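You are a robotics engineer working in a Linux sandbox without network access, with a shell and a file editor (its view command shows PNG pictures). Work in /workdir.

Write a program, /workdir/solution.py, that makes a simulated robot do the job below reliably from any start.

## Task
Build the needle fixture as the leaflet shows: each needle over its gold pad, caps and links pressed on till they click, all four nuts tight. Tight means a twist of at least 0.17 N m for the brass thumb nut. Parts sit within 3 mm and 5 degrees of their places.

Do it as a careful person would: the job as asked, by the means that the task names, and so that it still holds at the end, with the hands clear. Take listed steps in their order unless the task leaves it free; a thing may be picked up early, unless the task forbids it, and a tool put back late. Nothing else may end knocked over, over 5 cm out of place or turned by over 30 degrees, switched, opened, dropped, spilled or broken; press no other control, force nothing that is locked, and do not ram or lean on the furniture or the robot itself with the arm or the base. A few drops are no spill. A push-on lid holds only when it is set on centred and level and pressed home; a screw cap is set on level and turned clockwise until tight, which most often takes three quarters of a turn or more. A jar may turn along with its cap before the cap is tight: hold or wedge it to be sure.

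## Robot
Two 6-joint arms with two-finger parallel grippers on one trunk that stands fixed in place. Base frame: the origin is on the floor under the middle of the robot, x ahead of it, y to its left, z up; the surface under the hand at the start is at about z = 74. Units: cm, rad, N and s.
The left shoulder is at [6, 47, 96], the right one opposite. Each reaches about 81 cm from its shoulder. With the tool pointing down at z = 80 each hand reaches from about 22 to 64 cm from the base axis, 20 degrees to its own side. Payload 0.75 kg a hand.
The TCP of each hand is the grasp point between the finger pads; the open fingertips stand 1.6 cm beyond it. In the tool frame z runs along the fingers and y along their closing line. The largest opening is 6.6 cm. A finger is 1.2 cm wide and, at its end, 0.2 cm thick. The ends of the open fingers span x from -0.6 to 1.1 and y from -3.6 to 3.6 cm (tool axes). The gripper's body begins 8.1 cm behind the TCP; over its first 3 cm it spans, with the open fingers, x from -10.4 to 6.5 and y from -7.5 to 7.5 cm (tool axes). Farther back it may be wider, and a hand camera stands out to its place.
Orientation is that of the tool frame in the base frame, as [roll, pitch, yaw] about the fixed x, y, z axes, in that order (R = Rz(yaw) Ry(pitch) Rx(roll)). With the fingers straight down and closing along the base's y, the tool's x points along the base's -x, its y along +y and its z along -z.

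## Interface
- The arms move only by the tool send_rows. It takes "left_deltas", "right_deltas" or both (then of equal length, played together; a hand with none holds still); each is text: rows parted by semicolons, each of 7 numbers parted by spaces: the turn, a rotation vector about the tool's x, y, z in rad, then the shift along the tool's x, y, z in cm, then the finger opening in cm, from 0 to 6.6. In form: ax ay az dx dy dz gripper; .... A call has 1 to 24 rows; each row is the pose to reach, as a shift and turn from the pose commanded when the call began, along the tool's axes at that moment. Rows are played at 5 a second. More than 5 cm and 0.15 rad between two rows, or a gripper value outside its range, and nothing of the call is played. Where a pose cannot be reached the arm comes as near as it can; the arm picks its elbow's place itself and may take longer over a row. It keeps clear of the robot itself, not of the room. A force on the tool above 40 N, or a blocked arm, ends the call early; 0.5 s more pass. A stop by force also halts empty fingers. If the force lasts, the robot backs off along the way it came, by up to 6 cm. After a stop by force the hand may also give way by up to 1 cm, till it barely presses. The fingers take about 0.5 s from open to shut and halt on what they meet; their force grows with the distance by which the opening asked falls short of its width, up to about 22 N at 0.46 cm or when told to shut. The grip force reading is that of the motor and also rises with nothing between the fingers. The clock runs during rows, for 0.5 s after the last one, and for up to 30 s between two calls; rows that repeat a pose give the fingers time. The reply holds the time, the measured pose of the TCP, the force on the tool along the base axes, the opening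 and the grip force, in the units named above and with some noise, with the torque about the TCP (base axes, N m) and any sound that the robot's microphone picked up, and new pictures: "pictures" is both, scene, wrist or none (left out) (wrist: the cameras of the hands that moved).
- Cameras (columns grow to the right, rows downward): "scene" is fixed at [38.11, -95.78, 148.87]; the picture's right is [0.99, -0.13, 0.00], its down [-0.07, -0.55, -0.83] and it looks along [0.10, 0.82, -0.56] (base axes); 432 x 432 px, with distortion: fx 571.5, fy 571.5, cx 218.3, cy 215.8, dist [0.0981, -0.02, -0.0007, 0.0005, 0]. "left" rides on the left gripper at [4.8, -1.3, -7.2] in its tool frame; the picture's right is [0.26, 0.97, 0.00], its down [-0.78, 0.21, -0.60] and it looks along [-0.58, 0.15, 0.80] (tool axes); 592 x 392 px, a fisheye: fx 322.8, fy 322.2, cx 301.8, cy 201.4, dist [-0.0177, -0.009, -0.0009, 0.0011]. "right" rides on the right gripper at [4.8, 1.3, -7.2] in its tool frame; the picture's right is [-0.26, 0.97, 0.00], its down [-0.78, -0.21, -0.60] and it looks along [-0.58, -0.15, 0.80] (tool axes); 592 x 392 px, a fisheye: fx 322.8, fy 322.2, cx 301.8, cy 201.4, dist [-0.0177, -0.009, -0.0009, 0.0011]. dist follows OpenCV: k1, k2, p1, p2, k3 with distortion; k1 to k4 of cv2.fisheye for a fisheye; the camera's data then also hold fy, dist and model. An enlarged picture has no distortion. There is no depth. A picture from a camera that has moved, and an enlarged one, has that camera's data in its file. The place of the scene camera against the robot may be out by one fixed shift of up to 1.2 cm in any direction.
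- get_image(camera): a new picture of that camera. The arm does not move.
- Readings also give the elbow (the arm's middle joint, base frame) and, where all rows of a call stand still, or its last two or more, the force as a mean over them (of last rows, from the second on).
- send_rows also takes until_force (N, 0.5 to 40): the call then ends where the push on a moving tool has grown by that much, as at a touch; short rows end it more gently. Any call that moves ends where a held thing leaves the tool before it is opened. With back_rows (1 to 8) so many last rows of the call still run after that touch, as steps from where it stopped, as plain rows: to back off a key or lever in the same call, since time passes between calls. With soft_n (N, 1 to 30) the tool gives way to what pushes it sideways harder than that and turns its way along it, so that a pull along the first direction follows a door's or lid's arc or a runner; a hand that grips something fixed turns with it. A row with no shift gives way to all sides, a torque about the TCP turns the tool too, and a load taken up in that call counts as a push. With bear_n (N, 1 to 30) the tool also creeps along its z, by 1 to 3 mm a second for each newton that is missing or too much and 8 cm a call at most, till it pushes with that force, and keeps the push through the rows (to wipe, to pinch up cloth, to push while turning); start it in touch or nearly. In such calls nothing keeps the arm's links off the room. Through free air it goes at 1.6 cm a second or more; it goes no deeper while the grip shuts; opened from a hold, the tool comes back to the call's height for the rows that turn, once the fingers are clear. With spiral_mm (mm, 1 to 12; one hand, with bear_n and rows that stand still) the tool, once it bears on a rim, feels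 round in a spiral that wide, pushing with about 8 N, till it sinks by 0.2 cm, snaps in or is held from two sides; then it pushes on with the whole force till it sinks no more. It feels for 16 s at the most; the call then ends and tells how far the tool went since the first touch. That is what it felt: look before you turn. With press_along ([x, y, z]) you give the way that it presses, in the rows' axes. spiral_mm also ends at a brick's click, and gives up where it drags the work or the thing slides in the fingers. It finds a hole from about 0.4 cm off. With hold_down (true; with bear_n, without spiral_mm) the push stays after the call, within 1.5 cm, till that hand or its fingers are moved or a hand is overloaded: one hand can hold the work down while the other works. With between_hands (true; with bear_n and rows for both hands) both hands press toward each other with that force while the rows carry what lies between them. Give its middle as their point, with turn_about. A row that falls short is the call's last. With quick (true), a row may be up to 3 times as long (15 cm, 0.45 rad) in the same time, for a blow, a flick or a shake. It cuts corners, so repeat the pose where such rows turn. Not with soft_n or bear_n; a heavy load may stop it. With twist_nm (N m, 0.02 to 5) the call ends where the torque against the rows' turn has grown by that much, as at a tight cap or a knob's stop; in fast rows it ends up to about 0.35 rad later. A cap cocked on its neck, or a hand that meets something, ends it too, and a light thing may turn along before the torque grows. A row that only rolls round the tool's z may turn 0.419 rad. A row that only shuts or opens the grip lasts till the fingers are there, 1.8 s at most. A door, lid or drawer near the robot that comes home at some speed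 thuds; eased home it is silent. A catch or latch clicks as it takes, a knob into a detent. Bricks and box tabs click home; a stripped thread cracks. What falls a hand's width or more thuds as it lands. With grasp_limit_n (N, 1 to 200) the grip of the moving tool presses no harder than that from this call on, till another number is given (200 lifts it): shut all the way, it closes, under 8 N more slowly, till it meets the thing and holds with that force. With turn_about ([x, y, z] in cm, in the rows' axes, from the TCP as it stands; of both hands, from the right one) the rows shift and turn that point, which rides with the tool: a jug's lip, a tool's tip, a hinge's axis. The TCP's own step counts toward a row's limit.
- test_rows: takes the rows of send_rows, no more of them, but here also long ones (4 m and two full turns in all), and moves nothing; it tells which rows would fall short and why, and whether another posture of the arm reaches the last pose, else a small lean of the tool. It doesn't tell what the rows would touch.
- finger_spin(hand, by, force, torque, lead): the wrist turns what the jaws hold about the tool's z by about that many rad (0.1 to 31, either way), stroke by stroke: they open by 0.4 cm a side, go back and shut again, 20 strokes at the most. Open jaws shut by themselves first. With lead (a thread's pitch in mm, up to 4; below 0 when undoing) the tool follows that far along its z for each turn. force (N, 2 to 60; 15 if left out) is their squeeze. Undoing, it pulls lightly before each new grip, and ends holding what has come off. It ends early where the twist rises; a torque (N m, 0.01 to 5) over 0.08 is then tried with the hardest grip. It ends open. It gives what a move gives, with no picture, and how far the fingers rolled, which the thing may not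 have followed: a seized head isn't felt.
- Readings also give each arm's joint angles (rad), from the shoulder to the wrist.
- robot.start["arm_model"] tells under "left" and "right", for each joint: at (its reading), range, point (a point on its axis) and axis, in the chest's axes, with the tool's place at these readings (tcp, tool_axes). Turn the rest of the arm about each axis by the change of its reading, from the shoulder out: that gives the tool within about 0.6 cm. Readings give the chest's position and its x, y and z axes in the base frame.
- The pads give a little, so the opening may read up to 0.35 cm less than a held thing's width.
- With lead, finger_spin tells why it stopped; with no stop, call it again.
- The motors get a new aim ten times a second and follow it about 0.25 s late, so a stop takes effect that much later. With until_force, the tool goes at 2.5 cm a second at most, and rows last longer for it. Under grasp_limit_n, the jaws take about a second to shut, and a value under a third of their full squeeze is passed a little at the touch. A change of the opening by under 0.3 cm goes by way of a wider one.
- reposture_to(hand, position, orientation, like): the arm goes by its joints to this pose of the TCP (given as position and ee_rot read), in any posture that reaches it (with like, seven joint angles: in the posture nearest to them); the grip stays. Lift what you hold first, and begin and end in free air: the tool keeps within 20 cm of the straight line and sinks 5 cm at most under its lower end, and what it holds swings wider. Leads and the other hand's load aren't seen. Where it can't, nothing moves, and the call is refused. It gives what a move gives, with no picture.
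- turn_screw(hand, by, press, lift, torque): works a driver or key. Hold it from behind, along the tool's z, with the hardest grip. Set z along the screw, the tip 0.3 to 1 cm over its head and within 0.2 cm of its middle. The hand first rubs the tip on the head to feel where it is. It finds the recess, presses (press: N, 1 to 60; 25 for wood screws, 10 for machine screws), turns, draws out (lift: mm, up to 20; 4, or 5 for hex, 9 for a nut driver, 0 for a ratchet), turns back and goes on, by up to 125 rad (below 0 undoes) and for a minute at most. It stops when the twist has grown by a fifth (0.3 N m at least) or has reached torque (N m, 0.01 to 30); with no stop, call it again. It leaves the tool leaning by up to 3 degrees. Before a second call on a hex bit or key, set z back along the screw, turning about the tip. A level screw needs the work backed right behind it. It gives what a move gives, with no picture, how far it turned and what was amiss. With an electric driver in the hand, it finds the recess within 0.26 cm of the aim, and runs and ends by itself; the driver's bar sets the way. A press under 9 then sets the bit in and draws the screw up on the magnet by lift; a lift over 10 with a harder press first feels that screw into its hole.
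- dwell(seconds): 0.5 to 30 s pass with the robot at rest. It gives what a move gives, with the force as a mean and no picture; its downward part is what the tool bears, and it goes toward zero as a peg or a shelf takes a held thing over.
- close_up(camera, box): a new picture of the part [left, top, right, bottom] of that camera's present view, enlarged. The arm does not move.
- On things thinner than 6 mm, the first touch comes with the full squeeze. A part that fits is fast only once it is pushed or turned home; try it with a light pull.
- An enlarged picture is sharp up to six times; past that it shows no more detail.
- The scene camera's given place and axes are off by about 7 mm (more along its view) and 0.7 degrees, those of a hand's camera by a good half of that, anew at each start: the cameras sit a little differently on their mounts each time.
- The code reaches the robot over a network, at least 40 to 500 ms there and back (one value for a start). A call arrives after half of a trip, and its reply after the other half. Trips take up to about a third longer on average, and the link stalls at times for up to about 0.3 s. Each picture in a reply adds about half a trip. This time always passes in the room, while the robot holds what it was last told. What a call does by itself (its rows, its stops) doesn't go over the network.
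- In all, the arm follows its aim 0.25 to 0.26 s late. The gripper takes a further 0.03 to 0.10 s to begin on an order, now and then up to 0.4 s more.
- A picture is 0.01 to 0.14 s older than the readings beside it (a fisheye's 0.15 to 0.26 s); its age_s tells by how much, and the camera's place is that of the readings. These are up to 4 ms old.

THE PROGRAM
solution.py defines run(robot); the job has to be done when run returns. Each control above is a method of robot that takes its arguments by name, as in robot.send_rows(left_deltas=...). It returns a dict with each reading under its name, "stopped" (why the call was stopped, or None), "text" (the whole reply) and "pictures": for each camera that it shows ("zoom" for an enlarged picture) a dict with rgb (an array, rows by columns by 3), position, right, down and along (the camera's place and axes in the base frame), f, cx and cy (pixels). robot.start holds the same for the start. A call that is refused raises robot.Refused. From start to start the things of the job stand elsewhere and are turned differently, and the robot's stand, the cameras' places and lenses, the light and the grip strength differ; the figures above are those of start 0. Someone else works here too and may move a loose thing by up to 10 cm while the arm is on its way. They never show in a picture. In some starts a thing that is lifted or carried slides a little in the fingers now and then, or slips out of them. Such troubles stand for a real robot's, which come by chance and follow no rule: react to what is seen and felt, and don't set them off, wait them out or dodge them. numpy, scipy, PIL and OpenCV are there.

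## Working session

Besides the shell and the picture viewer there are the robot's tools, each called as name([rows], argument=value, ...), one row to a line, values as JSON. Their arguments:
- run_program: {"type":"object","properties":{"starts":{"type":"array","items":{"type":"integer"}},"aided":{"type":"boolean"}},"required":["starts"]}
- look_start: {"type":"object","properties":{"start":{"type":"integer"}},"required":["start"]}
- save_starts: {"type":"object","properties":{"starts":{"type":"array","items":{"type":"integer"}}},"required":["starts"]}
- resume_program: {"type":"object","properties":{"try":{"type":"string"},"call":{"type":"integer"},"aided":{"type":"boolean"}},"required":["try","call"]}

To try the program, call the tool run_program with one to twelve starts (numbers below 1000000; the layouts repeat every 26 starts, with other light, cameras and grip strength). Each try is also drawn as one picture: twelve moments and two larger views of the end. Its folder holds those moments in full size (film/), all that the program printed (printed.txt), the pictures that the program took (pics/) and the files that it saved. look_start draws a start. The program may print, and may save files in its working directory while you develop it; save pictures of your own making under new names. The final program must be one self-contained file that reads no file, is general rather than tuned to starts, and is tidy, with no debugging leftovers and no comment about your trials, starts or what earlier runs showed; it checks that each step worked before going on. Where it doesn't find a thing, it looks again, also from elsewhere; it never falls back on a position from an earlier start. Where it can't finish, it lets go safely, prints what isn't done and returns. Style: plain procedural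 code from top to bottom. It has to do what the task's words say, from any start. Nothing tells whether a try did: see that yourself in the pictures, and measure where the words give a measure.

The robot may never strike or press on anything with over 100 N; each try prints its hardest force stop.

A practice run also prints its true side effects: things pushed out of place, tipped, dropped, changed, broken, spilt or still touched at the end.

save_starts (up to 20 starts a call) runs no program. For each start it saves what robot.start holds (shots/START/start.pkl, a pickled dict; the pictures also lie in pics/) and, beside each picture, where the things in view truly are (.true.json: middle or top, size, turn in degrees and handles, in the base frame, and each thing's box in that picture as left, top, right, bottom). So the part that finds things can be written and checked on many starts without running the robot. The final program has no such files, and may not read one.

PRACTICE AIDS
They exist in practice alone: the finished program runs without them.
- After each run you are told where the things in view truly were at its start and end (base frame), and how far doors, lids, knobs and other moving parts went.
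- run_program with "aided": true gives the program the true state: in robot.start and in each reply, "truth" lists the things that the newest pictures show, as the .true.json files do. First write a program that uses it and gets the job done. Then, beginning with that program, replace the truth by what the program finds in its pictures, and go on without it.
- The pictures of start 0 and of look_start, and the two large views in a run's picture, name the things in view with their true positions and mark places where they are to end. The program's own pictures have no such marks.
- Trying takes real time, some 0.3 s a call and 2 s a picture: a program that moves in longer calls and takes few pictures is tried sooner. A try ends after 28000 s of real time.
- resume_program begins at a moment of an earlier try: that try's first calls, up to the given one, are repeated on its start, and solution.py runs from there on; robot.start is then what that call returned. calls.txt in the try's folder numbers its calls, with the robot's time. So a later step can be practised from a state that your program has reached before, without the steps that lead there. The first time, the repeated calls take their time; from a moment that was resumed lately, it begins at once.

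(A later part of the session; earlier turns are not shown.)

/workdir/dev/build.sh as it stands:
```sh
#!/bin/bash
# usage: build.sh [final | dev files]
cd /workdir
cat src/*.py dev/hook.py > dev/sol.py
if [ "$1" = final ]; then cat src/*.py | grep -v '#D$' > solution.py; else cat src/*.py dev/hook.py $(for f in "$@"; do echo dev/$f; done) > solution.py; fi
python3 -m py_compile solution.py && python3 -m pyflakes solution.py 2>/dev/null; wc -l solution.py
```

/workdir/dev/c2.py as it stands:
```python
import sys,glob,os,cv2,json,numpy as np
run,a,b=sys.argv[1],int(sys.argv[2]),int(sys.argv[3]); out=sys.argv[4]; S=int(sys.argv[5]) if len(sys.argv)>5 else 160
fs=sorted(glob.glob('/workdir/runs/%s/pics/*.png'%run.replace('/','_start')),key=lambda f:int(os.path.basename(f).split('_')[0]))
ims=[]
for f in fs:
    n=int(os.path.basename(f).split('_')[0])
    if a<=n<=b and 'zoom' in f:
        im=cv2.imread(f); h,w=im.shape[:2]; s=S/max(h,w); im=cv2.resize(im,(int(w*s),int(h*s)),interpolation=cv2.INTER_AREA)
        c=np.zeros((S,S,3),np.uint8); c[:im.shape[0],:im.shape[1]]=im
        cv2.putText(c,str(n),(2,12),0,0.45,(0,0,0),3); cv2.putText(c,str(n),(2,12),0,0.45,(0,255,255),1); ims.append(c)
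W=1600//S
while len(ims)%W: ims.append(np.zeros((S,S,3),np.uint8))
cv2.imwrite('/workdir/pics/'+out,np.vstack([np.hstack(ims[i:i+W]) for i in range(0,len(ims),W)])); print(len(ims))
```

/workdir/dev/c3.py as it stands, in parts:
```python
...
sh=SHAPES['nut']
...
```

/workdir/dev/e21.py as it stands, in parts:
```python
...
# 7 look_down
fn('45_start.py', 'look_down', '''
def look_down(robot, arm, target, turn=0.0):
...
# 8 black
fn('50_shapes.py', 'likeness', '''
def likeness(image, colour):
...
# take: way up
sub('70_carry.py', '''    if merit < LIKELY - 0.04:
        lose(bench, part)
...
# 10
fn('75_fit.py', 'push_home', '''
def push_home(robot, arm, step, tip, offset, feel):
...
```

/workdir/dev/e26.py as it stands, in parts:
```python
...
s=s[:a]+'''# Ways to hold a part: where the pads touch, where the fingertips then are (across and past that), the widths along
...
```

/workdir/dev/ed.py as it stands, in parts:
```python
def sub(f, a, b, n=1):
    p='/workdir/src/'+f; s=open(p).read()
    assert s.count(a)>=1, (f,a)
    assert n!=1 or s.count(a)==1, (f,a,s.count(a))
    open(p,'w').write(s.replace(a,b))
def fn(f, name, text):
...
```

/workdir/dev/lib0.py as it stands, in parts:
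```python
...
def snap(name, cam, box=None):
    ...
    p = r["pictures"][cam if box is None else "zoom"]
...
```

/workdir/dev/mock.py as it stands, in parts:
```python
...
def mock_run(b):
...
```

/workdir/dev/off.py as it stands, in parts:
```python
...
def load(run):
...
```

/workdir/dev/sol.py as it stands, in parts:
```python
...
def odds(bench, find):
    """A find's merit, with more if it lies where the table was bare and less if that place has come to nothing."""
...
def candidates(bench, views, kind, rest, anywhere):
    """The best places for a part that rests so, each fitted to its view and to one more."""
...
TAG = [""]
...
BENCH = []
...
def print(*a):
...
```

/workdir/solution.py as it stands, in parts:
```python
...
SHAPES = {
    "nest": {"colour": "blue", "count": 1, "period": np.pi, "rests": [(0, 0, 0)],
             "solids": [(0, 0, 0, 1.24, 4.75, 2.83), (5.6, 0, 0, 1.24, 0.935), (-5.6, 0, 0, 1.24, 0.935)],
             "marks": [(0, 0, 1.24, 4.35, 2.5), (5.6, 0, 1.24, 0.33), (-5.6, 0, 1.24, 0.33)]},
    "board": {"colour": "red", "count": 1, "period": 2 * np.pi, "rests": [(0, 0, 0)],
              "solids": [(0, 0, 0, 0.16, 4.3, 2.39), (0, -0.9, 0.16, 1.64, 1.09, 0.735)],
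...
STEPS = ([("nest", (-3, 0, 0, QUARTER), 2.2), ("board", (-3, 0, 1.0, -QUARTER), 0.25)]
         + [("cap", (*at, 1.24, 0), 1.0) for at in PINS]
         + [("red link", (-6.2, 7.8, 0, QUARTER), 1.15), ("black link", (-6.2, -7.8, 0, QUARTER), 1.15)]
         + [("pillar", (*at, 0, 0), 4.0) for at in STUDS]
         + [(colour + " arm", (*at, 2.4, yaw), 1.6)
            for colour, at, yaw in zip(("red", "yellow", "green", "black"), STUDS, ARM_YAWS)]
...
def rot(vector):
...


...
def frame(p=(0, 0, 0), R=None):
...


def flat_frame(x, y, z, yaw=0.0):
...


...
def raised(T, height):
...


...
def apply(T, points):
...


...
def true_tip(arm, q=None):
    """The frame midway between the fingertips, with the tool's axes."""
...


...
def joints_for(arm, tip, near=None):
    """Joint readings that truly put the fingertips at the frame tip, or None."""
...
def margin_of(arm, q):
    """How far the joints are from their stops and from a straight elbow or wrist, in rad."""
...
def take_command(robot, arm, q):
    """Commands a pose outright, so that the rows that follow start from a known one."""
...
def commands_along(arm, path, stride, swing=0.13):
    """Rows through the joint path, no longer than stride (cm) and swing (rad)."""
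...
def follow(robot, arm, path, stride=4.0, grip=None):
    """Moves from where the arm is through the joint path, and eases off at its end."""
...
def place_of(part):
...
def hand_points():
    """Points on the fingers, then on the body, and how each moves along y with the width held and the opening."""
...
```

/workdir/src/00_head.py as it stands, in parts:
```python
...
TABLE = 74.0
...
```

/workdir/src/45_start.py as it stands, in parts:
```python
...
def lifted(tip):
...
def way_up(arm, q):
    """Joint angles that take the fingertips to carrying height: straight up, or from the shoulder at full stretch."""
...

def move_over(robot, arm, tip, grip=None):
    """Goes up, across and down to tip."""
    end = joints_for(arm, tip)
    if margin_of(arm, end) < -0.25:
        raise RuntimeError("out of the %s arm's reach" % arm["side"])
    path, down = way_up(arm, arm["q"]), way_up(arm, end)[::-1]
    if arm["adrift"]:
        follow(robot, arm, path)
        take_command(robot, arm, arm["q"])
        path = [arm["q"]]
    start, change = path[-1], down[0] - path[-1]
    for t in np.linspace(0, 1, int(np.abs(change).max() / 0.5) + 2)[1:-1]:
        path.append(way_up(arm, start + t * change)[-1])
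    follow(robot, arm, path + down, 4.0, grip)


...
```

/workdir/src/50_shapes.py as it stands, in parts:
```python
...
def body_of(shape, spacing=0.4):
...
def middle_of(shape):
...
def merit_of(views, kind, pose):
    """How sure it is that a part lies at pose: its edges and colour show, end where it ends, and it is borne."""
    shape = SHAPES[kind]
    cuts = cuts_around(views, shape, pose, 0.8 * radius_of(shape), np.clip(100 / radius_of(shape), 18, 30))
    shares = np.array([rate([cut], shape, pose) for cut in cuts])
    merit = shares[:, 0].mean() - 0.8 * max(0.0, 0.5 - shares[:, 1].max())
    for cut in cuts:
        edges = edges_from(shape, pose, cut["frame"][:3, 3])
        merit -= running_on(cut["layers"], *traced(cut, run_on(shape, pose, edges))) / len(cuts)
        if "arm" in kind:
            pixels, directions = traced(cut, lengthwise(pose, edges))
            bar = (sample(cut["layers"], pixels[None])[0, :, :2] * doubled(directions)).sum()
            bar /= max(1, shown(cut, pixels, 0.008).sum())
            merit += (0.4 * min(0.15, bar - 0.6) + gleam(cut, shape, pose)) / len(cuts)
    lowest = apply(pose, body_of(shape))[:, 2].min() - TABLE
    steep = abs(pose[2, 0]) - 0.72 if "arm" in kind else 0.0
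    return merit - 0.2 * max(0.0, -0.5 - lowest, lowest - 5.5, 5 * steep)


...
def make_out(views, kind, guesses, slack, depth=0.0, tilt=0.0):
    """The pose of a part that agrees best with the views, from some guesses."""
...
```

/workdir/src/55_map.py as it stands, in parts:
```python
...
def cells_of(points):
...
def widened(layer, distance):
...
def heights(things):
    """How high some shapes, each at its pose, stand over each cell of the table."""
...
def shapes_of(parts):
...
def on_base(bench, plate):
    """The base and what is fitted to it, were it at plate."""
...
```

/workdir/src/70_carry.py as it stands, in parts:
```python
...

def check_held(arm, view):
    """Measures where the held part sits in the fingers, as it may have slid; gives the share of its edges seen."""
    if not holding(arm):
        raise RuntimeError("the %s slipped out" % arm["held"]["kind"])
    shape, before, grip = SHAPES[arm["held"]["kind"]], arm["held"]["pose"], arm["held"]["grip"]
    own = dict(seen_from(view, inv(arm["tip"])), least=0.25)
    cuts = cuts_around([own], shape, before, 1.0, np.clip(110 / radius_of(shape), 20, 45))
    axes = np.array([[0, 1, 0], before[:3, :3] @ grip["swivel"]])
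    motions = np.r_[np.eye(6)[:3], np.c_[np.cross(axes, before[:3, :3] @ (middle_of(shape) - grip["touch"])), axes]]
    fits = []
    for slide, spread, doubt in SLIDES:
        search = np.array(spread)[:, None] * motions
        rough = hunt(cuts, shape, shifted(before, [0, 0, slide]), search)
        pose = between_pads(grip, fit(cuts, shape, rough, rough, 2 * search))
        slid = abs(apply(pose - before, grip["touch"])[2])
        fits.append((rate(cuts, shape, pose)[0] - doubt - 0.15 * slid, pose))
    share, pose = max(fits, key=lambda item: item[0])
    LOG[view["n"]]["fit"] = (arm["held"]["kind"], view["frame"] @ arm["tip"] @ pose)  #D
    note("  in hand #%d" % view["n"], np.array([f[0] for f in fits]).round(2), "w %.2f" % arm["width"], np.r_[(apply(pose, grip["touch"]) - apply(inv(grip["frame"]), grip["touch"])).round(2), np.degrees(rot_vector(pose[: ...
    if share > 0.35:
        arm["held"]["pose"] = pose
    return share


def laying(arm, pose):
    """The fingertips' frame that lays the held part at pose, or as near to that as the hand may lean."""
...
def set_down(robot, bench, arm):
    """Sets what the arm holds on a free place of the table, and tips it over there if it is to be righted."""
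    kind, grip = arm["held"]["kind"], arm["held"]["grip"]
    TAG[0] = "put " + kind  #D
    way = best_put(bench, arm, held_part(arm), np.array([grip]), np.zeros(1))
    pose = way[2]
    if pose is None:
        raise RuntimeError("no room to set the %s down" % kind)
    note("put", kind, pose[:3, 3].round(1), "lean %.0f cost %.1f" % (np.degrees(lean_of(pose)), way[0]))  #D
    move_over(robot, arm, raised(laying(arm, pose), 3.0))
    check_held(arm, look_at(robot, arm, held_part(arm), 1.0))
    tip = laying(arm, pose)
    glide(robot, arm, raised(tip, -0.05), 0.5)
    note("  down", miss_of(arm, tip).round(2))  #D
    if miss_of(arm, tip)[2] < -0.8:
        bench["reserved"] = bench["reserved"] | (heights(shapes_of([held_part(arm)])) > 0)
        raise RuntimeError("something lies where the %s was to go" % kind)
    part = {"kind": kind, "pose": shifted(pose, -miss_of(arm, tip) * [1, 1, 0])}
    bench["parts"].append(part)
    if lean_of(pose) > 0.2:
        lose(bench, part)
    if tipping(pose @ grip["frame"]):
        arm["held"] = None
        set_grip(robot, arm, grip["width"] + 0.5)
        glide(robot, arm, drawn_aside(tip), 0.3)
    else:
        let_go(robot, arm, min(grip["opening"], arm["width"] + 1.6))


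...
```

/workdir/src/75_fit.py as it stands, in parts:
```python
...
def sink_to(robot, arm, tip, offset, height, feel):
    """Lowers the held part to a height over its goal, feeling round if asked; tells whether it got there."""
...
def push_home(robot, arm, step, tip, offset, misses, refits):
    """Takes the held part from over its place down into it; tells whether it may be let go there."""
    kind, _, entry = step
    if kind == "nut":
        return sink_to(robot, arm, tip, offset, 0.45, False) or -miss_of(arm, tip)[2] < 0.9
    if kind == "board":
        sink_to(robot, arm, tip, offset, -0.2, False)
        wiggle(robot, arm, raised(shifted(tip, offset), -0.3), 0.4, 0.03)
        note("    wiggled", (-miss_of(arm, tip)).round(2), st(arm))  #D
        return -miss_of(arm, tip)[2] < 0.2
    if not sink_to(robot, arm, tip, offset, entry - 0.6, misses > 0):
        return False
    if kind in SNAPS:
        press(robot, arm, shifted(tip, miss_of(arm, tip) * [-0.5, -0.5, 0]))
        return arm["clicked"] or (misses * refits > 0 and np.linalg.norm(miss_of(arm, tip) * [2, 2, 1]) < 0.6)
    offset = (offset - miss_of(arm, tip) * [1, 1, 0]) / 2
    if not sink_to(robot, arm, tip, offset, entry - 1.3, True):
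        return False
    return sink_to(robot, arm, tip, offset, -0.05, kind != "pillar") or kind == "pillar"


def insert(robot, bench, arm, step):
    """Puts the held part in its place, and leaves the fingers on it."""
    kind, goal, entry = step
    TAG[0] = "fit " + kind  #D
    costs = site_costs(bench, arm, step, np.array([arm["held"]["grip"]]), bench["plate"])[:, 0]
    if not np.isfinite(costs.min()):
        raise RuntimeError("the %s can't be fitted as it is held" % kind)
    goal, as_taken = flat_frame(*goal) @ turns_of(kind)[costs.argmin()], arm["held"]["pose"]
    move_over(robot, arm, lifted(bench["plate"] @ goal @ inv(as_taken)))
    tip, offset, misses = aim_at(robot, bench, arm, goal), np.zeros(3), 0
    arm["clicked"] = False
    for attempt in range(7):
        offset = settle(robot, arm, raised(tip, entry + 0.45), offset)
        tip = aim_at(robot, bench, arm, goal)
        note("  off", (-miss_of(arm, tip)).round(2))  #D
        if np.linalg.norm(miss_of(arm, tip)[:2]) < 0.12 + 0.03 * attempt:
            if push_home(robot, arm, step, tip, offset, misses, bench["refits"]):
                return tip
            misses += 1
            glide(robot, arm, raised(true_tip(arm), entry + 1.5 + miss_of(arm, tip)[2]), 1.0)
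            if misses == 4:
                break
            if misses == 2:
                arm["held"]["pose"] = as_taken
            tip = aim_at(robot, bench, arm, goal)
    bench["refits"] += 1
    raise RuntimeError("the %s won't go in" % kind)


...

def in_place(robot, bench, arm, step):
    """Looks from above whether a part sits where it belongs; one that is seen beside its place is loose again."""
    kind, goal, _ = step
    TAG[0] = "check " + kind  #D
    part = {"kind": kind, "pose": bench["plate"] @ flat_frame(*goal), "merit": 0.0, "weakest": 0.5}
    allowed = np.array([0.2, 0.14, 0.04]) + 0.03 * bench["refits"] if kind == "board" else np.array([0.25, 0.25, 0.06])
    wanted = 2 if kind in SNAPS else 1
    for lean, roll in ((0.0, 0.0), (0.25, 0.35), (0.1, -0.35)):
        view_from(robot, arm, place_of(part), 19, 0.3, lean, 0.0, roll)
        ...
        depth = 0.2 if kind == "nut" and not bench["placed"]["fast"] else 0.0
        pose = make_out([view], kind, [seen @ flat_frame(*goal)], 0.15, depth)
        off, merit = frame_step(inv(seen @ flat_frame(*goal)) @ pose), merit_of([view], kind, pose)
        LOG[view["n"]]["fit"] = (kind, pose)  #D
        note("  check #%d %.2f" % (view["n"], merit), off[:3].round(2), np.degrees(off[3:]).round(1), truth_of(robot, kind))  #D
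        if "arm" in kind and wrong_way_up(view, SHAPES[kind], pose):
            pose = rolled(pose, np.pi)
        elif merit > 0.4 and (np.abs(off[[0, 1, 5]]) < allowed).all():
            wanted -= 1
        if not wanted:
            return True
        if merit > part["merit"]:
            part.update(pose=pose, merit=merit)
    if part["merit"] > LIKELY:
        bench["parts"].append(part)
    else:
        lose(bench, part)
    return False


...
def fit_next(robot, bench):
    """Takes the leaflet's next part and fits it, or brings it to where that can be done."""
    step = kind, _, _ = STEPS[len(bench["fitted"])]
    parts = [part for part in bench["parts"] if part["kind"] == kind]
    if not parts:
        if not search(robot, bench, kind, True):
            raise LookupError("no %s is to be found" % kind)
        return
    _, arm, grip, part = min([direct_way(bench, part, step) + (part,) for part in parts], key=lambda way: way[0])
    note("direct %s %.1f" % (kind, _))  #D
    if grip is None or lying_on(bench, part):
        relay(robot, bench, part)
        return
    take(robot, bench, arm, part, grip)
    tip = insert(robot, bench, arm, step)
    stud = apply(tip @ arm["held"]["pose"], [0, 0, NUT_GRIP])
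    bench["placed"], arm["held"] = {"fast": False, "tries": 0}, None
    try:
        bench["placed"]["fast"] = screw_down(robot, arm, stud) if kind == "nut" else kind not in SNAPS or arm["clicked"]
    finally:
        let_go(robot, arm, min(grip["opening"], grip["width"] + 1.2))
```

View /workdir/pics/a.png

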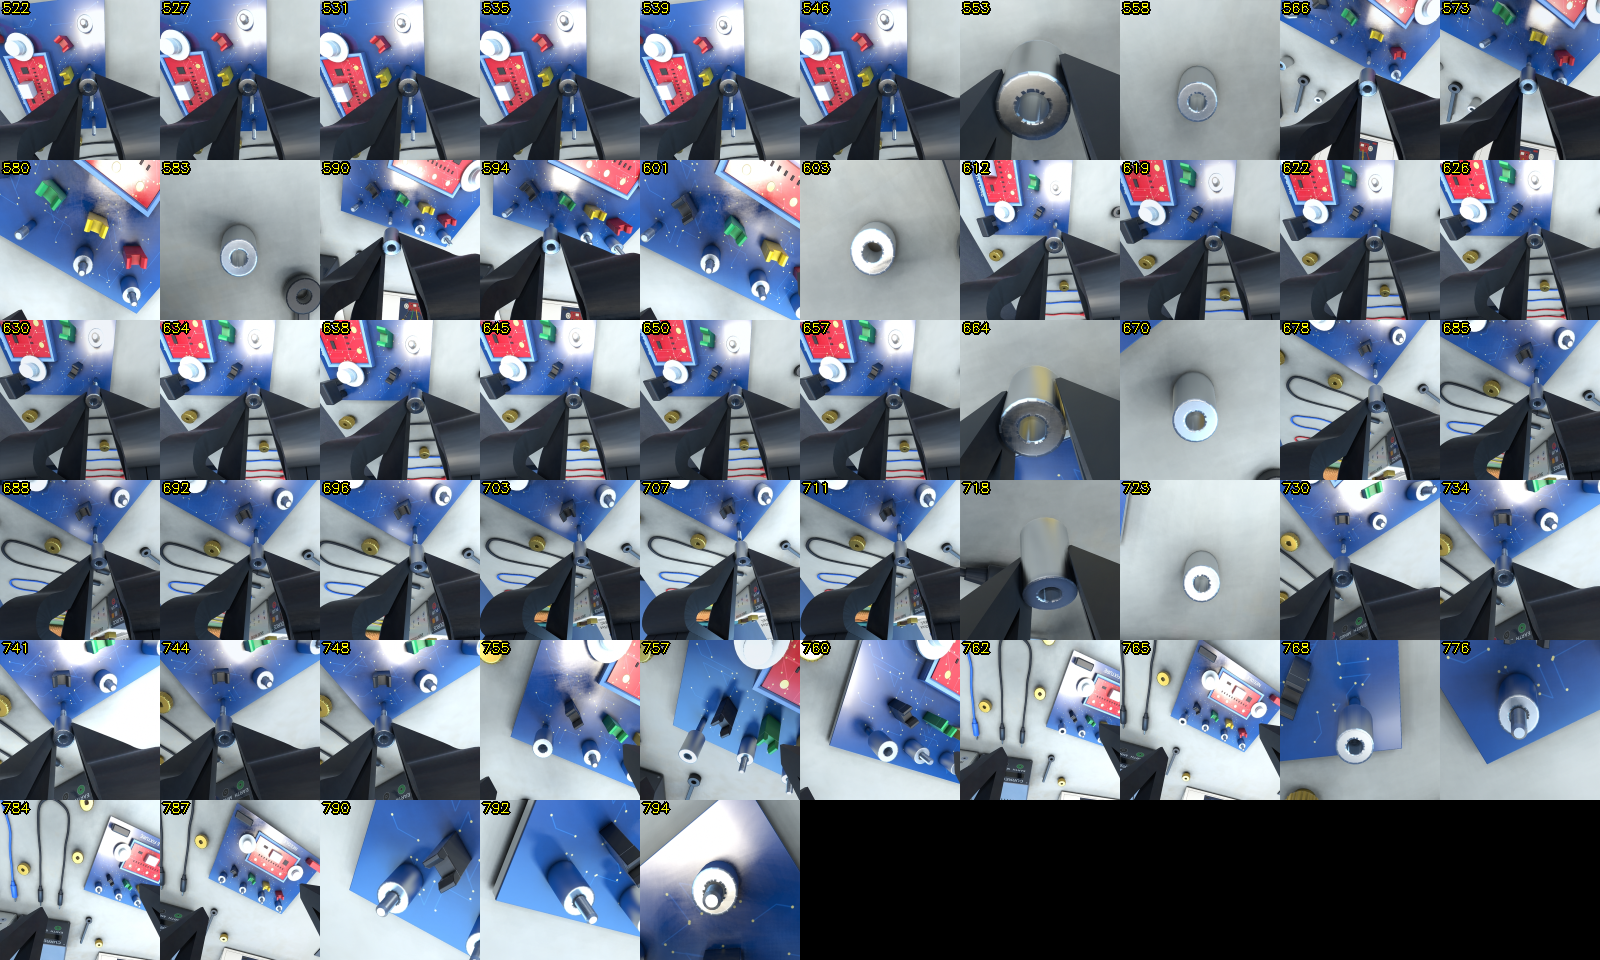

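```bash
cd /workdir/dev; cp ../solution.py /workdir/dev/final_032.py; cp -r ../src /tmp/src_032; cat > e55.py <<'EOF'
from ed import *
sub('50_shapes.py','''    """How sure it is that a part lies at pose: its edges and colour show, end where it ends, and it is borne."""
''','''    """How sure it is that a part lies at pose: its edges and colour show, end where it ends, and it is borne.

    A nut on its head shows most edges of an upright one, so an upright one has to agree clearly better.
    """
''')
sub('50_shapes.py','''    lowest = apply(pose, body_of(shape))[:, 2].min() - TABLE
''','''    if kind == "nut" and pose[2, 2] > 0.9:
        upended = make_out(views, kind, [pose @ frame(2 * middle_of(shape), rot([np.pi, 0, 0]))], 0.3)
        merit -= np.interp(merit - merit_of(views, kind, upended), [0.1, 0.16], [0.4, 0.0])
    lowest = apply(pose, body_of(shape))[:, 2].min() - TABLE
''')
sub('75_fit.py','''    if not sink_to(robot, arm, tip, offset, entry - 1.3, True):
        return False
''','''    for depth in (1.3, 2.1) if kind == "pillar" else (1.3,):
        if not sink_to(robot, arm, tip, offset, entry - depth, True):
            return False
''')
sub('75_fit.py','''def in_place(robot, bench, arm, step):''','''def along_stud(view, seat):
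    """The merit and the pose of a pillar that hangs on its stud somewhere over its seat."""
    poses = [make_out([view], "pillar", [raised(seat, height)], 0.1, 0.15) for height in np.arange(0.5, 4.0, 0.5)]
    return max([(merit_of([view], "pillar", pose), pose) for pose in poses], key=lambda item: item[0])


def in_place(robot, bench, arm, step):''')
sub('75_fit.py','''            wanted -= 1
''','''            wanted -= 1
        elif kind == "pillar":
            merit, pose = along_stud(view, seen @ flat_frame(*goal))
''')
sub('75_fit.py','''    """Takes the leaflet's next part and fits it, or brings it to where that can be done."""
    step = kind, _, _ = STEPS[len(bench["fitted"])]
    parts = [part for part in bench["parts"] if part["kind"] == kind]
''','''    """Takes the leaflet's next part, first one that is in the way, and fits it or brings it to a better place."""
    step = kind, goal, _ = STEPS[len(bench["fitted"])]
    site = apply(bench["plate"], goal[:3])
    parts = [part for part in bench["parts"] if part["kind"] == kind]
    parts = [part for part in parts if np.linalg.norm((place_of(part) - site)[:2]) < 1.5] or parts
''')
fn('45_start.py','move_over','''
def skimming(arm, path, tops):
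    """The joint path lowered till the hand and its part just clear the heights in tops."""
    points = np.r_[hand_points()[0], apply(arm["held"]["pose"], body_of(SHAPES[arm["held"]["kind"]], 0.8))]
    low = []
    for a, b in zip(path, path[1:]):
        count = int(max(np.linalg.norm((true_tip(arm, b) - true_tip(arm, a))[:3, 3]) / 3, np.abs(b - a).max() / 0.25))
        for q in np.linspace(a, b, count + 2)[1:]:
            tip = true_tip(arm, q)
            world = apply(tip, points)
            spare = (world[:, 2] - TABLE - tops[cells_of(world)]).min()
            lower = joints_for(arm, raised(tip, -spare), q) if spare > 0 else None
            low.append(lower if margin_of(arm, lower) > -0.1 else q)
    return low + path[-1:]


def move_over(robot, arm, tip, grip=None, tops=None):
    """Goes up, across and down to tip; with a map of heights to clear, no higher than it must."""
    end = joints_for(arm, tip)
    if margin_of(arm, end) < -0.25:
        raise RuntimeError("out of the %s arm's reach" % arm["side"])
    path, down = way_up(arm, arm["q"]), way_up(arm, end)[::-1]
    if arm["adrift"]:
        follow(robot, arm, path)
        take_command(robot, arm, arm["q"])
        path = [arm["q"]]
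    start, change = path[-1], down[0] - path[-1]
    for t in np.linspace(0, 1, int(np.abs(change).max() / 0.5) + 2)[1:-1]:
        path.append(way_up(arm, start + t * change)[-1])
    follow(robot, arm, path + down if tops is None else skimming(arm, path + down, tops), 4.0, grip)
''')
sub('70_carry.py','''def check_held(arm, view):''','''def carry(robot, bench, arm, tip):
    """Takes the held part to tip; a round one is kept low, since it rolls away after a long fall."""
    things = heights(on_base(bench, bench["plate"]) + shapes_of(bench["parts"]))
    tops = widened(np.maximum(things.clip(2.2), 1.5 * bench["clutter"]), 3.0) + 1.0
    move_over(robot, arm, tip, None, None if SHAPES[arm["held"]["kind"]]["period"] else tops)


def check_held(arm, view):''')
sub('70_carry.py','move_over(robot, arm, raised(laying(arm, pose), 3.0))','carry(robot, bench, arm, raised(laying(arm, pose), 3.0))')
sub('75_fit.py','move_over(robot, arm, lifted(bench["plate"] @ goal @ inv(as_taken)))','carry(robot, bench, arm, lifted(bench["plate"] @ goal @ inv(as_taken)))')
EOF
python3 e55.py; ./build.sh; grep -n "LEVELS =\|CELL =" ../src/00_head.py; sed -n '/^def widened/,/^$/p' ../src/55_map.py
cat > c7.py <<'EOF'
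from mock import *
_s=sol.skimming; ims=[]
def sk(arm,path,tops):
    t=time.time(); low=_s(arm,path,tops); t=time.time()-t
    body=apply(arm['held']['pose'],body_of(SHAPES[arm['held']['kind']]))
    P=np.array([true_tip(arm,q)[:3,3] for q in low]); z=[apply(true_tip(arm,q),body)[:,2].min()-TABLE for q in low]
    print(TAG[0],P[0,:2].round(0),P[-1,:2].round(0),'rows',len(commands_along(arm,[arm['q']]+path,4.0)),'->',len(commands_along(arm,[arm['q']]+low,4.0)),' '.join('%.1f'%x for x in z),'%.2fs'%t)
    return low
sol.skimming=sk
b=pickle.load(open('/workdir/runs/023_start%s/log.pkl'%sys.argv[1],'rb'))['snap']['ready']; b['tried']=[]
mock_run(b)
cv2.imwrite('/workdir/pics/m%s.png'%sys.argv[1],cv2.resize(cv2.applyColorMap((b['clutter']*20).clip(0,255).astype(np.uint8),cv2.COLORMAP_TURBO)[::-1,::-1],None,fx=2,fy=2))
EOF
(python3 c7.py 9 > /tmp/o0 2>&1 & python3 c7.py 7 > /tmp/o1 2>&1; wait); cat /tmp/o0 /tmp/o1 | cut -c1-190
```

```text
2717 solution.py
62:CELL = 0.25
63:LEVELS = np.arange(1.0, 15.0)
def widened(layer, distance):
    size = 2 * int(round(distance / CELL)) + 1
    return cv2.dilate(layer.astype(np.float32), cv2.getStructuringElement(cv2.MORPH_ELLIPSE, (size, size)))

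put cap [33. -6.] [ 53. -16.] rows 22 -> 25 3.2 3.2 3.2 3.2 3.2 3.4 3.4 3.4 3.2 3.2 9.4 9.3 8.0 5.5 3.0 3.0 0.02s
put nut [53. -8.] [ 44. -30.] rows 19 -> 20 5.0 7.5 8.7 9.2 9.2 9.2 9.2 9.2 9.2 9.2 9.2 9.2 9.2 4.9 3.6 3.6 3.6 3.0 3.0 0.01s
put nut [ 35. -12.] [ 36. -30.] rows 27 -> 27 3.2 3.2 3.2 3.2 3.2 7.3 7.3 9.9 9.9 9.9 9.8 9.8 9.7 8.0 5.5 3.0 3.0 0.01s
put nut [ 49. -10.] [ 49. -20.] rows 11 -> 12 3.2 3.2 3.2 3.2 3.2 9.8 9.7 8.0 5.5 3.0 3.0 0.01s
put nut [ 39. -17.] [ 43. -24.] rows 31 -> 31 3.2 3.2 3.2 3.2 3.2 3.2 3.2 7.3 7.3 7.3 7.3 7.3 7.3 7.3 7.3 7.3 5.5 3.0 3.0 0.02s
put pillar [44. -7.] [ 49. -30.] rows 42 -> 49 3.2 3.2 3.2 3.2 3.2 3.2 3.2 3.2 9.0 9.0 9.0 9.0 9.0 9.0 9.0 8.9 8.9 8.0 5.5 3.0 3.0 0.02s
fit cap [ 53. -16.] [35. -3.] rows 20 -> 21 5.0 7.5 9.3 9.3 9.3 6.1 6.1 6.1 6.1 5.3 4.7 9.3 0.01s
fit cap [31. 21.] [ 33. -14.] rows 28 -> 37 5.0 7.5 9.3 3.5 3.4 3.4 3.4 3.4 3.2 3.2 3.2 3.2 5.0 5.0 5.0 5.0 5.1 5.1 4.7 9.3 0.02s
fit pillar [ 49. -30.] [44. -3.] rows 22 -> 28 5.0 7.5 8.9 8.8 8.8 8.8 8.8 8.8 8.8 3.2 3.2 3.2 6.1 6.1 6.1 8.9 0.01s
fit pillar [ 59. -10.] [43. -7.] rows 10 -> 12 5.0 7.5 8.9 9.0 3.2 3.2 3.2 6.1 6.1 8.9 0.01s
put pillar [30. 13.] [36.  4.] rows 19 -> 19 3.2 3.2 3.2 3.2 3.2 3.2 3.2 3.2 3.2 3.2 3.2 3.0 3.0 0.02s
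fit pillar [36.  5.] [ 42. -12.] rows 10 -> 11 3.2 3.2 3.2 3.2 5.3 6.1 6.1 6.1 6.1 6.1 8.9 0.01s
put pillar [64. -4.] [ 48. -11.] rows 52 -> 61 5.0 7.5 8.7 8.3 8.6 8.7 8.8 8.9 9.0 9.1 9.2 9.2 9.2 9.1 9.0 8.9 8.8 8.6 8.6 8.6 8.7 8.0 5.5 3.0 3.0 0.01s
fit pillar [ 48. -12.] [ 41. -17.] rows 13 -> 16 3.2 3.2 3.2 3.2 4.4 6.1 6.1 6.1 6.1 8.9 0.01s
fit nut [ 44. -30.] [44. -3.] rows 13 -> 16 3.6 3.6 3.6 3.2 3.3 4.9 4.9 4.1 3.2 3.2 4.6 6.1 6.1 6.1 6.1 9.7 0.02s
fit nut [ 49. -19.] [43. -8.] rows 28 -> 28 5.0 7.5 9.7 9.7 3.2 9.7 9.7 9.7 5.4 6.1 6.1 6.1 6.1 6.1 7.2 9.7 0.01s
fit nut [ 43. -24.] [ 42. -13.] rows 28 -> 28 5.0 7.3 7.3 7.3 7.3 7.3 6.1 6.1 6.1 6.1 6.1 6.1 6.1 6.1 7.3 9.7 0.02s
fit nut [ 36. -30.] [ 41. -17.] rows 29 -> 34 5.0 7.5 9.7 9.8 9.8 9.9 9.9 9.7 9.7 8.5 8.5 6.1 7.2 9.7 0.01s
fitted 18 sim time 1674 calls 672
   search green arm
put nut [ 45. -25.] [ 51. -29.] rows 15 -> 15 3.2 3.2 3.2 3.2 3.4 9.7 9.7 8.0 5.5 3.0 3.0 0.01s
put pillar [ 32. -21.] [ 56. -24.] rows 19 -> 25 3.2 3.2 3.2 3.2 3.2 3.2 3.2 3.2 3.2 3.4 8.4 8.9 8.0 5.5 3.0 3.0 0.02s
fit cap [ 38. -29.] [ 37. -19.] rows 13 -> 17 3.6 3.6 3.6 3.2 3.2 4.3 5.3 5.3 4.7 9.3 0.01s
fit pillar [ 56. -24.] [49. -9.] rows 12 -> 16 5.0 7.5 8.9 8.9 3.2 3.2 3.2 6.1 6.1 8.9 0.01s
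fit pillar [35. -4.] [ 47. -14.] rows 24 -> 24 5.0 5.0 5.0 5.0 5.0 5.0 5.0 4.3 5.3 5.3 6.1 6.1 6.1 8.9 0.02s
fit pillar [ 52. -25.] [ 46. -18.] rows 13 -> 16 5.0 7.5 8.9 3.2 3.2 3.2 6.1 6.1 6.1 8.9 0.01s
fit pillar [ 60. -24.] [ 45. -23.] rows 9 -> 12 5.0 7.5 8.9 9.1 3.2 3.2 3.2 6.1 6.1 8.9 0.01s
   search green arm
fit nut [ 51. -29.] [49. -9.] rows 10 -> 13 5.0 7.5 9.7 9.8 8.1 3.2 3.2 5.4 6.1 6.1 6.1 9.7 0.01s
fit nut [ 44. -30.] [ 47. -14.] rows 16 -> 16 3.2 3.2 3.2 5.4 6.1 6.1 6.1 6.1 7.2 9.7 0.01s
put nut [ 66. -18.] [ 56. -20.] rows 13 -> 15 3.2 3.2 3.2 3.2 3.2 3.2 3.2 3.2 3.2 3.0 3.0 0.01s
fit nut [ 56. -20.] [ 46. -18.] rows 24 -> 24 3.2 3.2 3.2 3.2 3.2 3.2 3.2 3.2 5.4 7.2 7.2 7.2 7.2 9.7 0.02s
put nut [ 71. -25.] [ 51. -26.] rows 28 -> 32 5.0 7.5 9.0 8.9 8.9 8.9 8.8 9.0 8.9 9.0 8.9 9.0 8.8 9.0 8.9 8.9 8.9 8.9 9.0 9.0 8.0 5.5 3.0 3.0 0.01s
fit nut [ 51. -26.] [ 45. -23.] rows 8 -> 9 5.0 7.5 9.7 3.2 6.1 6.4 7.2 9.7 0.01s
fitted 18 sim time 1376 calls 566
```

View /workdir/pics/m9.png

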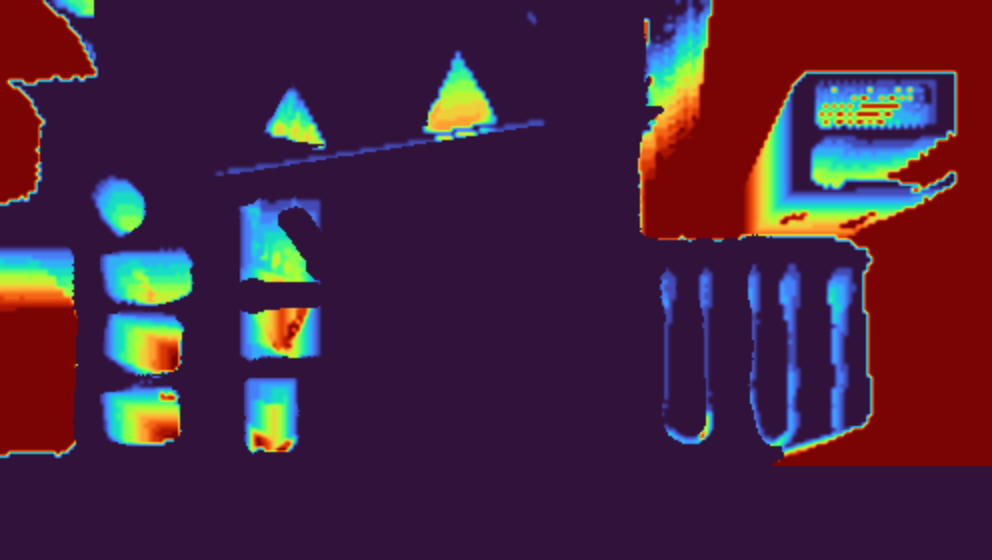

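```bash
cd /workdir/dev; cat > e56.py <<'EOF'
from ed import *
fn('45_start.py','skimming','''
def lowered(arm, q, tops):
    """Joint angles under q at which the hand and its part just clear the heights in tops."""
    tip, held = true_tip(arm, q), arm["held"]
    points = apply(tip, np.r_[hand_points()[0], apply(held["pose"], body_of(SHAPES[held["kind"]]))])
    spare = (points[:, 2] - TABLE - tops[cells_of(points)]).min()
    lower = joints_for(arm, raised(tip, -max(0.0, spare)), q)
    return lower if margin_of(arm, lower) > -0.1 else q
''')
fn('45_start.py','move_over','''
def move_over(robot, arm, tip, grip=None, tops=None):
    """Goes up, across and down to tip; with a map of heights to clear, no higher than it must."""
    end = joints_for(arm, tip)
    if margin_of(arm, end) < -0.25:
        raise RuntimeError("out of the %s arm's reach" % arm["side"])
    up, down = way_up(arm, arm["q"]), way_up(arm, end)[::-1]
    if arm["adrift"]:
        follow(robot, arm, up)
        take_command(robot, arm, arm["q"])
        up = [arm["q"]]
    spacing = 0.5 if tops is None else [0.06, 0.08, 0.1, 0.25, 0.25, 0.25]
    count = int(np.abs((down[0] - up[-1]) / spacing).max()) + 2
    across = [way_up(arm, q)[-1] for q in np.linspace(up[-1], down[0], count)]
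    path = up + across[1:-1] + down if tops is None else [lowered(arm, q, tops) for q in across] + [end]
    follow(robot, arm, path, 4.0, grip)
''')
sub('70_carry.py','widened(np.maximum(things.clip(2.2), 1.5 * bench["clutter"]), 3.0) + 1.0','widened(np.maximum(things.clip(2.0) + 1.3, bench["clutter"] + 1.0), 3.0)')
EOF
python3 e56.py; ./build.sh
cat > c7.py <<'EOF'
from mock import *
_f=sol.follow; _c=sol.carry; on=[0]
def f(robot,arm,path,*a,**k):
    if on[0] and not SHAPES[arm['held']['kind']]['period']:
        b=BENCH[0]; H=heights(on_base(b,b['plate'])+shapes_of(b['parts']))
        pts=np.r_[hand_points()[0],apply(arm['held']['pose'],body_of(SHAPES[arm['held']['kind']]))]
        P=np.array([true_tip(arm,q)[:3,3] for q in path]); z=[apply(true_tip(arm,q),pts)[:,2].min()-TABLE for q in path]
        full=[arm['q']]+list(path); cl=9; H=widened(H,0.7)
        for a0,b0 in zip(full,full[1:]):
            for q in np.linspace(a0,b0,6): w=apply(true_tip(arm,q),pts); cl=min(cl,(w[:,2]-TABLE-H[cells_of(w)]).min())
        print(TAG[0],P[0,:2].round(0),P[-1,:2].round(0),'rows',len(commands_along(arm,full,4.0)),'clear %.1f |'%cl,' '.join('%.1f'%x for x in z))
    return _f(robot,arm,path,*a,**k)
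def c(*a): on[0]=1; _c(*a); on[0]=0
sol.follow=f; sol.carry=c
b=pickle.load(open('/workdir/runs/023_start%s/log.pkl'%sys.argv[1],'rb'))['snap']['ready']; b['tried']=[]
mock_run(b)
EOF
(python3 c7.py 9 > /tmp/o0 2>&1 & python3 c7.py 7 > /tmp/o1 2>&1; wait); cat /tmp/o0 /tmp/o1 | cut -c1-170
cat > c8.py <<'EOF'
from c3 import *
d=load('030_start80')
for v in d['views']:
    if v['tag']=='take nut' and v['call']>1000 and 'fit' in v: v['least']=0.6; print(v['call'],round(merit_of([v],'nut',v['fit'][1]),2))
print([(v['call'],v['tag']) for v in d['views'] if 1083<=v['call']<=1118])
b=snap(d,1084); b['parts']=[p for p in snap(d,1083)['parts']]
vs=[v for v in d['views'] if 1083<=v['call']<=1117 and v['tag']=='survey' and 'dist' not in v]
b=snap(d,1116); b['parts']=[p for p in b['parts'] if np.linalg.norm(place_of(p)[:2]-[69.9,-23.8])>2]
for rest in sh['rests']: print(rest,[(place_of(f).round(1),round(f['merit'],2),round(odds(b,f),2)) for f in candidates(b,vs[-4:],'nut',rest,True)][:2])
EOF
python3 c8.py
```

```text
2712 solution.py
put cap [33. -6.] [ 53. -16.] rows 17 clear 1.3 | 3.3 3.3 3.7 3.7 3.7 3.3 5.8 8.5 3.0
put nut [53. -8.] [ 45. -29.] rows 47 clear 2.5 | 3.3 3.3 3.3 5.0 5.0 5.4 4.2 4.4 4.9 4.9 4.6 5.2 5.8 5.8 3.3 3.3 3.0
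put nut [ 35. -12.] [ 49. -19.] rows 12 clear 2.3 | 3.3 3.3 3.3 3.3 3.3 5.0 3.0
put nut [ 49. -10.] [ 38. -25.] rows 15 clear 2.5 | 3.3 3.3 3.3 3.3 3.3 3.3 3.3 3.3 3.3 3.3 4.2 9.5 3.0
put nut [ 39. -17.] [ 36. -30.] rows 27 clear 2.4 | 3.3 3.3 3.3 4.3 6.4 8.4 9.8 9.8 8.0 3.0
put pillar [44. -7.] [ 50. -30.] rows 26 clear 1.6 | 3.3 3.3 3.3 3.3 3.6 4.2 4.2 4.2 4.2 3.0
fit cap [ 53. -16.] [35. -3.] rows 25 clear 1.3 | 9.3 4.6 3.3 6.4 6.4 6.4 5.6 5.0 9.3
fit cap [31. 21.] [ 33. -14.] rows 28 clear 1.3 | 9.3 3.3 3.7 3.7 3.3 3.3 3.5 5.3 5.3 5.3 5.4 5.4 5.0 9.3
fit pillar [ 49. -30.] [44. -3.] rows 26 clear 1.3 | 4.7 4.7 4.3 3.6 3.3 3.3 6.3 6.4 6.4 8.9
fit pillar [ 59. -10.] [43. -7.] rows 34 clear 1.3 | 5.5 5.0 4.9 4.3 5.5 3.3 3.3 3.3 3.3 3.3 3.3 3.3 6.2 6.4 6.4 6.4 6.4 8.9
put pillar [30. 13.] [36.  5.] rows 20 clear 2.5 | 3.3 3.3 3.3 3.3 3.3 3.3 3.3 3.3 3.3 3.3 3.0
fit pillar [36.  5.] [ 42. -12.] rows 14 clear 1.3 | 3.3 3.3 5.6 6.4 6.4 6.4 6.4 8.9
put pillar [64. -4.] [50. -9.] rows 11 clear 2.5 | 6.5 7.3 7.8 7.7 7.8 8.0 8.3 8.7 3.0
fit pillar [ 50. -10.] [ 41. -17.] rows 34 clear 1.3 | 3.3 3.3 3.3 3.3 3.3 3.3 3.3 3.3 4.8 6.4 6.4 6.4 6.4 6.4 6.4 6.4 6.4 8.9
fit nut [ 45. -30.] [44. -3.] rows 13 clear 1.3 | 3.3 3.3 3.3 3.6 3.6 3.3 3.3 3.3 5.7 6.4 6.4 6.4 9.7
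fit nut [ 49. -19.] [43. -8.] rows 8 clear 1.8 | 5.0 5.0 3.3 6.4 6.4 7.6 9.7
fit nut [ 38. -24.] [ 42. -13.] rows 29 clear 1.3 | 8.4 7.3 5.7 5.7 6.4 6.4 6.4 6.4 6.4 6.4 6.4 6.4 6.4 7.6 9.7
fit nut [ 36. -30.] [ 41. -17.] rows 25 clear 1.3 | 8.4 9.5 9.5 8.4 8.0 7.2 4.3 5.7 6.4 6.4 6.4 7.6 9.7
fitted 18 sim time 1670 calls 673
   search green arm
put nut [ 45. -25.] [ 51. -29.] rows 10 clear 2.5 | 3.3 3.3 3.7 5.0 5.0 3.0
put pillar [ 32. -21.] [ 56. -24.] rows 13 clear 2.5 | 3.3 3.3 3.3 3.3 3.3 3.3 3.3 3.3 3.7 3.7 3.7 4.2 3.0
fit cap [ 38. -29.] [ 37. -19.] rows 15 clear 1.7 | 3.3 3.3 3.3 4.6 5.6 5.6 5.0 9.3
fit pillar [ 56. -24.] [49. -9.] rows 14 clear 1.3 | 4.2 4.2 3.3 3.3 3.3 6.4 6.4 8.9
fit pillar [35. -4.] [ 47. -14.] rows 29 clear 1.3 | 5.3 5.3 5.3 5.3 5.3 5.6 5.6 6.4 6.4 6.4 8.9
fit pillar [ 52. -25.] [ 46. -18.] rows 8 clear 1.3 | 4.2 3.3 6.4 6.4 8.9
fit pillar [ 60. -24.] [ 45. -23.] rows 12 clear 1.3 | 6.7 3.9 3.3 3.3 3.3 3.3 3.3 6.4 6.4 6.4 8.9
   search green arm
fit nut [ 51. -29.] [49. -9.] rows 10 clear 1.3 | 5.0 5.0 3.3 3.3 3.3 6.4 6.4 6.4 9.7
fit nut [ 44. -30.] [ 47. -14.] rows 16 clear 1.3 | 3.3 4.9 6.4 6.4 6.4 6.4 6.4 7.5 9.7
put nut [ 66. -18.] [ 56. -20.] rows 7 clear 2.5 | 3.3 3.3 3.3 3.3 3.3 3.3 3.0
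fit nut [ 56. -20.] [ 46. -18.] rows 18 clear 2.4 | 3.3 3.3 3.3 3.3 4.9 6.7 7.5 7.5 7.5 9.7
put nut [ 71. -25.] [ 51. -26.] rows 32 clear 2.5 | 9.0 9.0 8.9 9.0 9.0 9.0 9.0 9.0 9.0 7.3 8.2 8.9 8.9 9.0 9.0 3.0
fit nut [ 51. -26.] [ 45. -23.] rows 8 clear 1.5 | 5.0 5.7 6.4 7.5 9.7
fitted 18 sim time 1367 calls 564
1018 0.81
1064 0.82
1077 0.81
1118 0.28
1133 0.27
1173 -0.02
1188 0.05
1205 0.72
1218 0.82
[(1088, 'survey'), (1089, 'survey'), (1091, 'survey'), (1092, 'survey'), (1094, 'inspect'), (1096, 'inspect'), (1098, 'inspect'), (1100, 'inspect'), (1102, 'inspect'), (1104, 'inspect'), (1106, 'survey'), (1107, 'survey'), (1109, 'survey'), (1110, 'survey'), (1112, 'survey'), (1113, 'survey'), (1115, 'survey'), (1116, 'survey'), (1118, 'take nut')]
(0, 0, 0) [(array([ 53.1, -13. ,  78.5]), np.float64(0.3), np.float64(0.3)), (array([ 50.9, -17.9,  79.3]), np.float64(0.72), np.float64(0.72))]
(0, 1.5707963267948966, 0) [(array([ 69.9, -23.8,  75.2]), np.float64(0.46), np.float64(0.61)), (array([ 52. , -17.3,  77.5]), np.float64(0.23), np.float64(0.23))]
(0, 3.141592653589793, 0) [(array([ 53.4, -10.8,  73.8]), np.float64(0.06), np.float64(0.14)), (array([ 70.2, -23.6,  74.9]), np.float64(0.76), np.float64(0.91))]
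```

```bash
cd /workdir/dev; grep reposture ../runs/032_start123/calls.txt | tr '\n' ';'; python3 c2.py 032/123 110 420 a.png 133
```

```text
1 2.2 s reposture_to;2 3.9 s reposture_to;38 62.5 s reposture_to;44 73.1 s reposture_to;65 96.8 s reposture_to;89 129.3 s reposture_to;116 190.7 s reposture_to;146 258.6 s reposture_to;152 268.4 s reposture_to;212 367.0 s reposture_to;544 1022.7 s reposture_to;559 1055.6 s reposture_to;612 1155.1 s reposture_to;627 1189.0 s reposture_to;650 1233.0 s reposture_to;668 1277.3 s reposture_to;757 1469.4 s reposture_to;802 1584.8 s reposture_to;848 1700.5 s reposture_to;920 1871.0 s reposture_to;60
```

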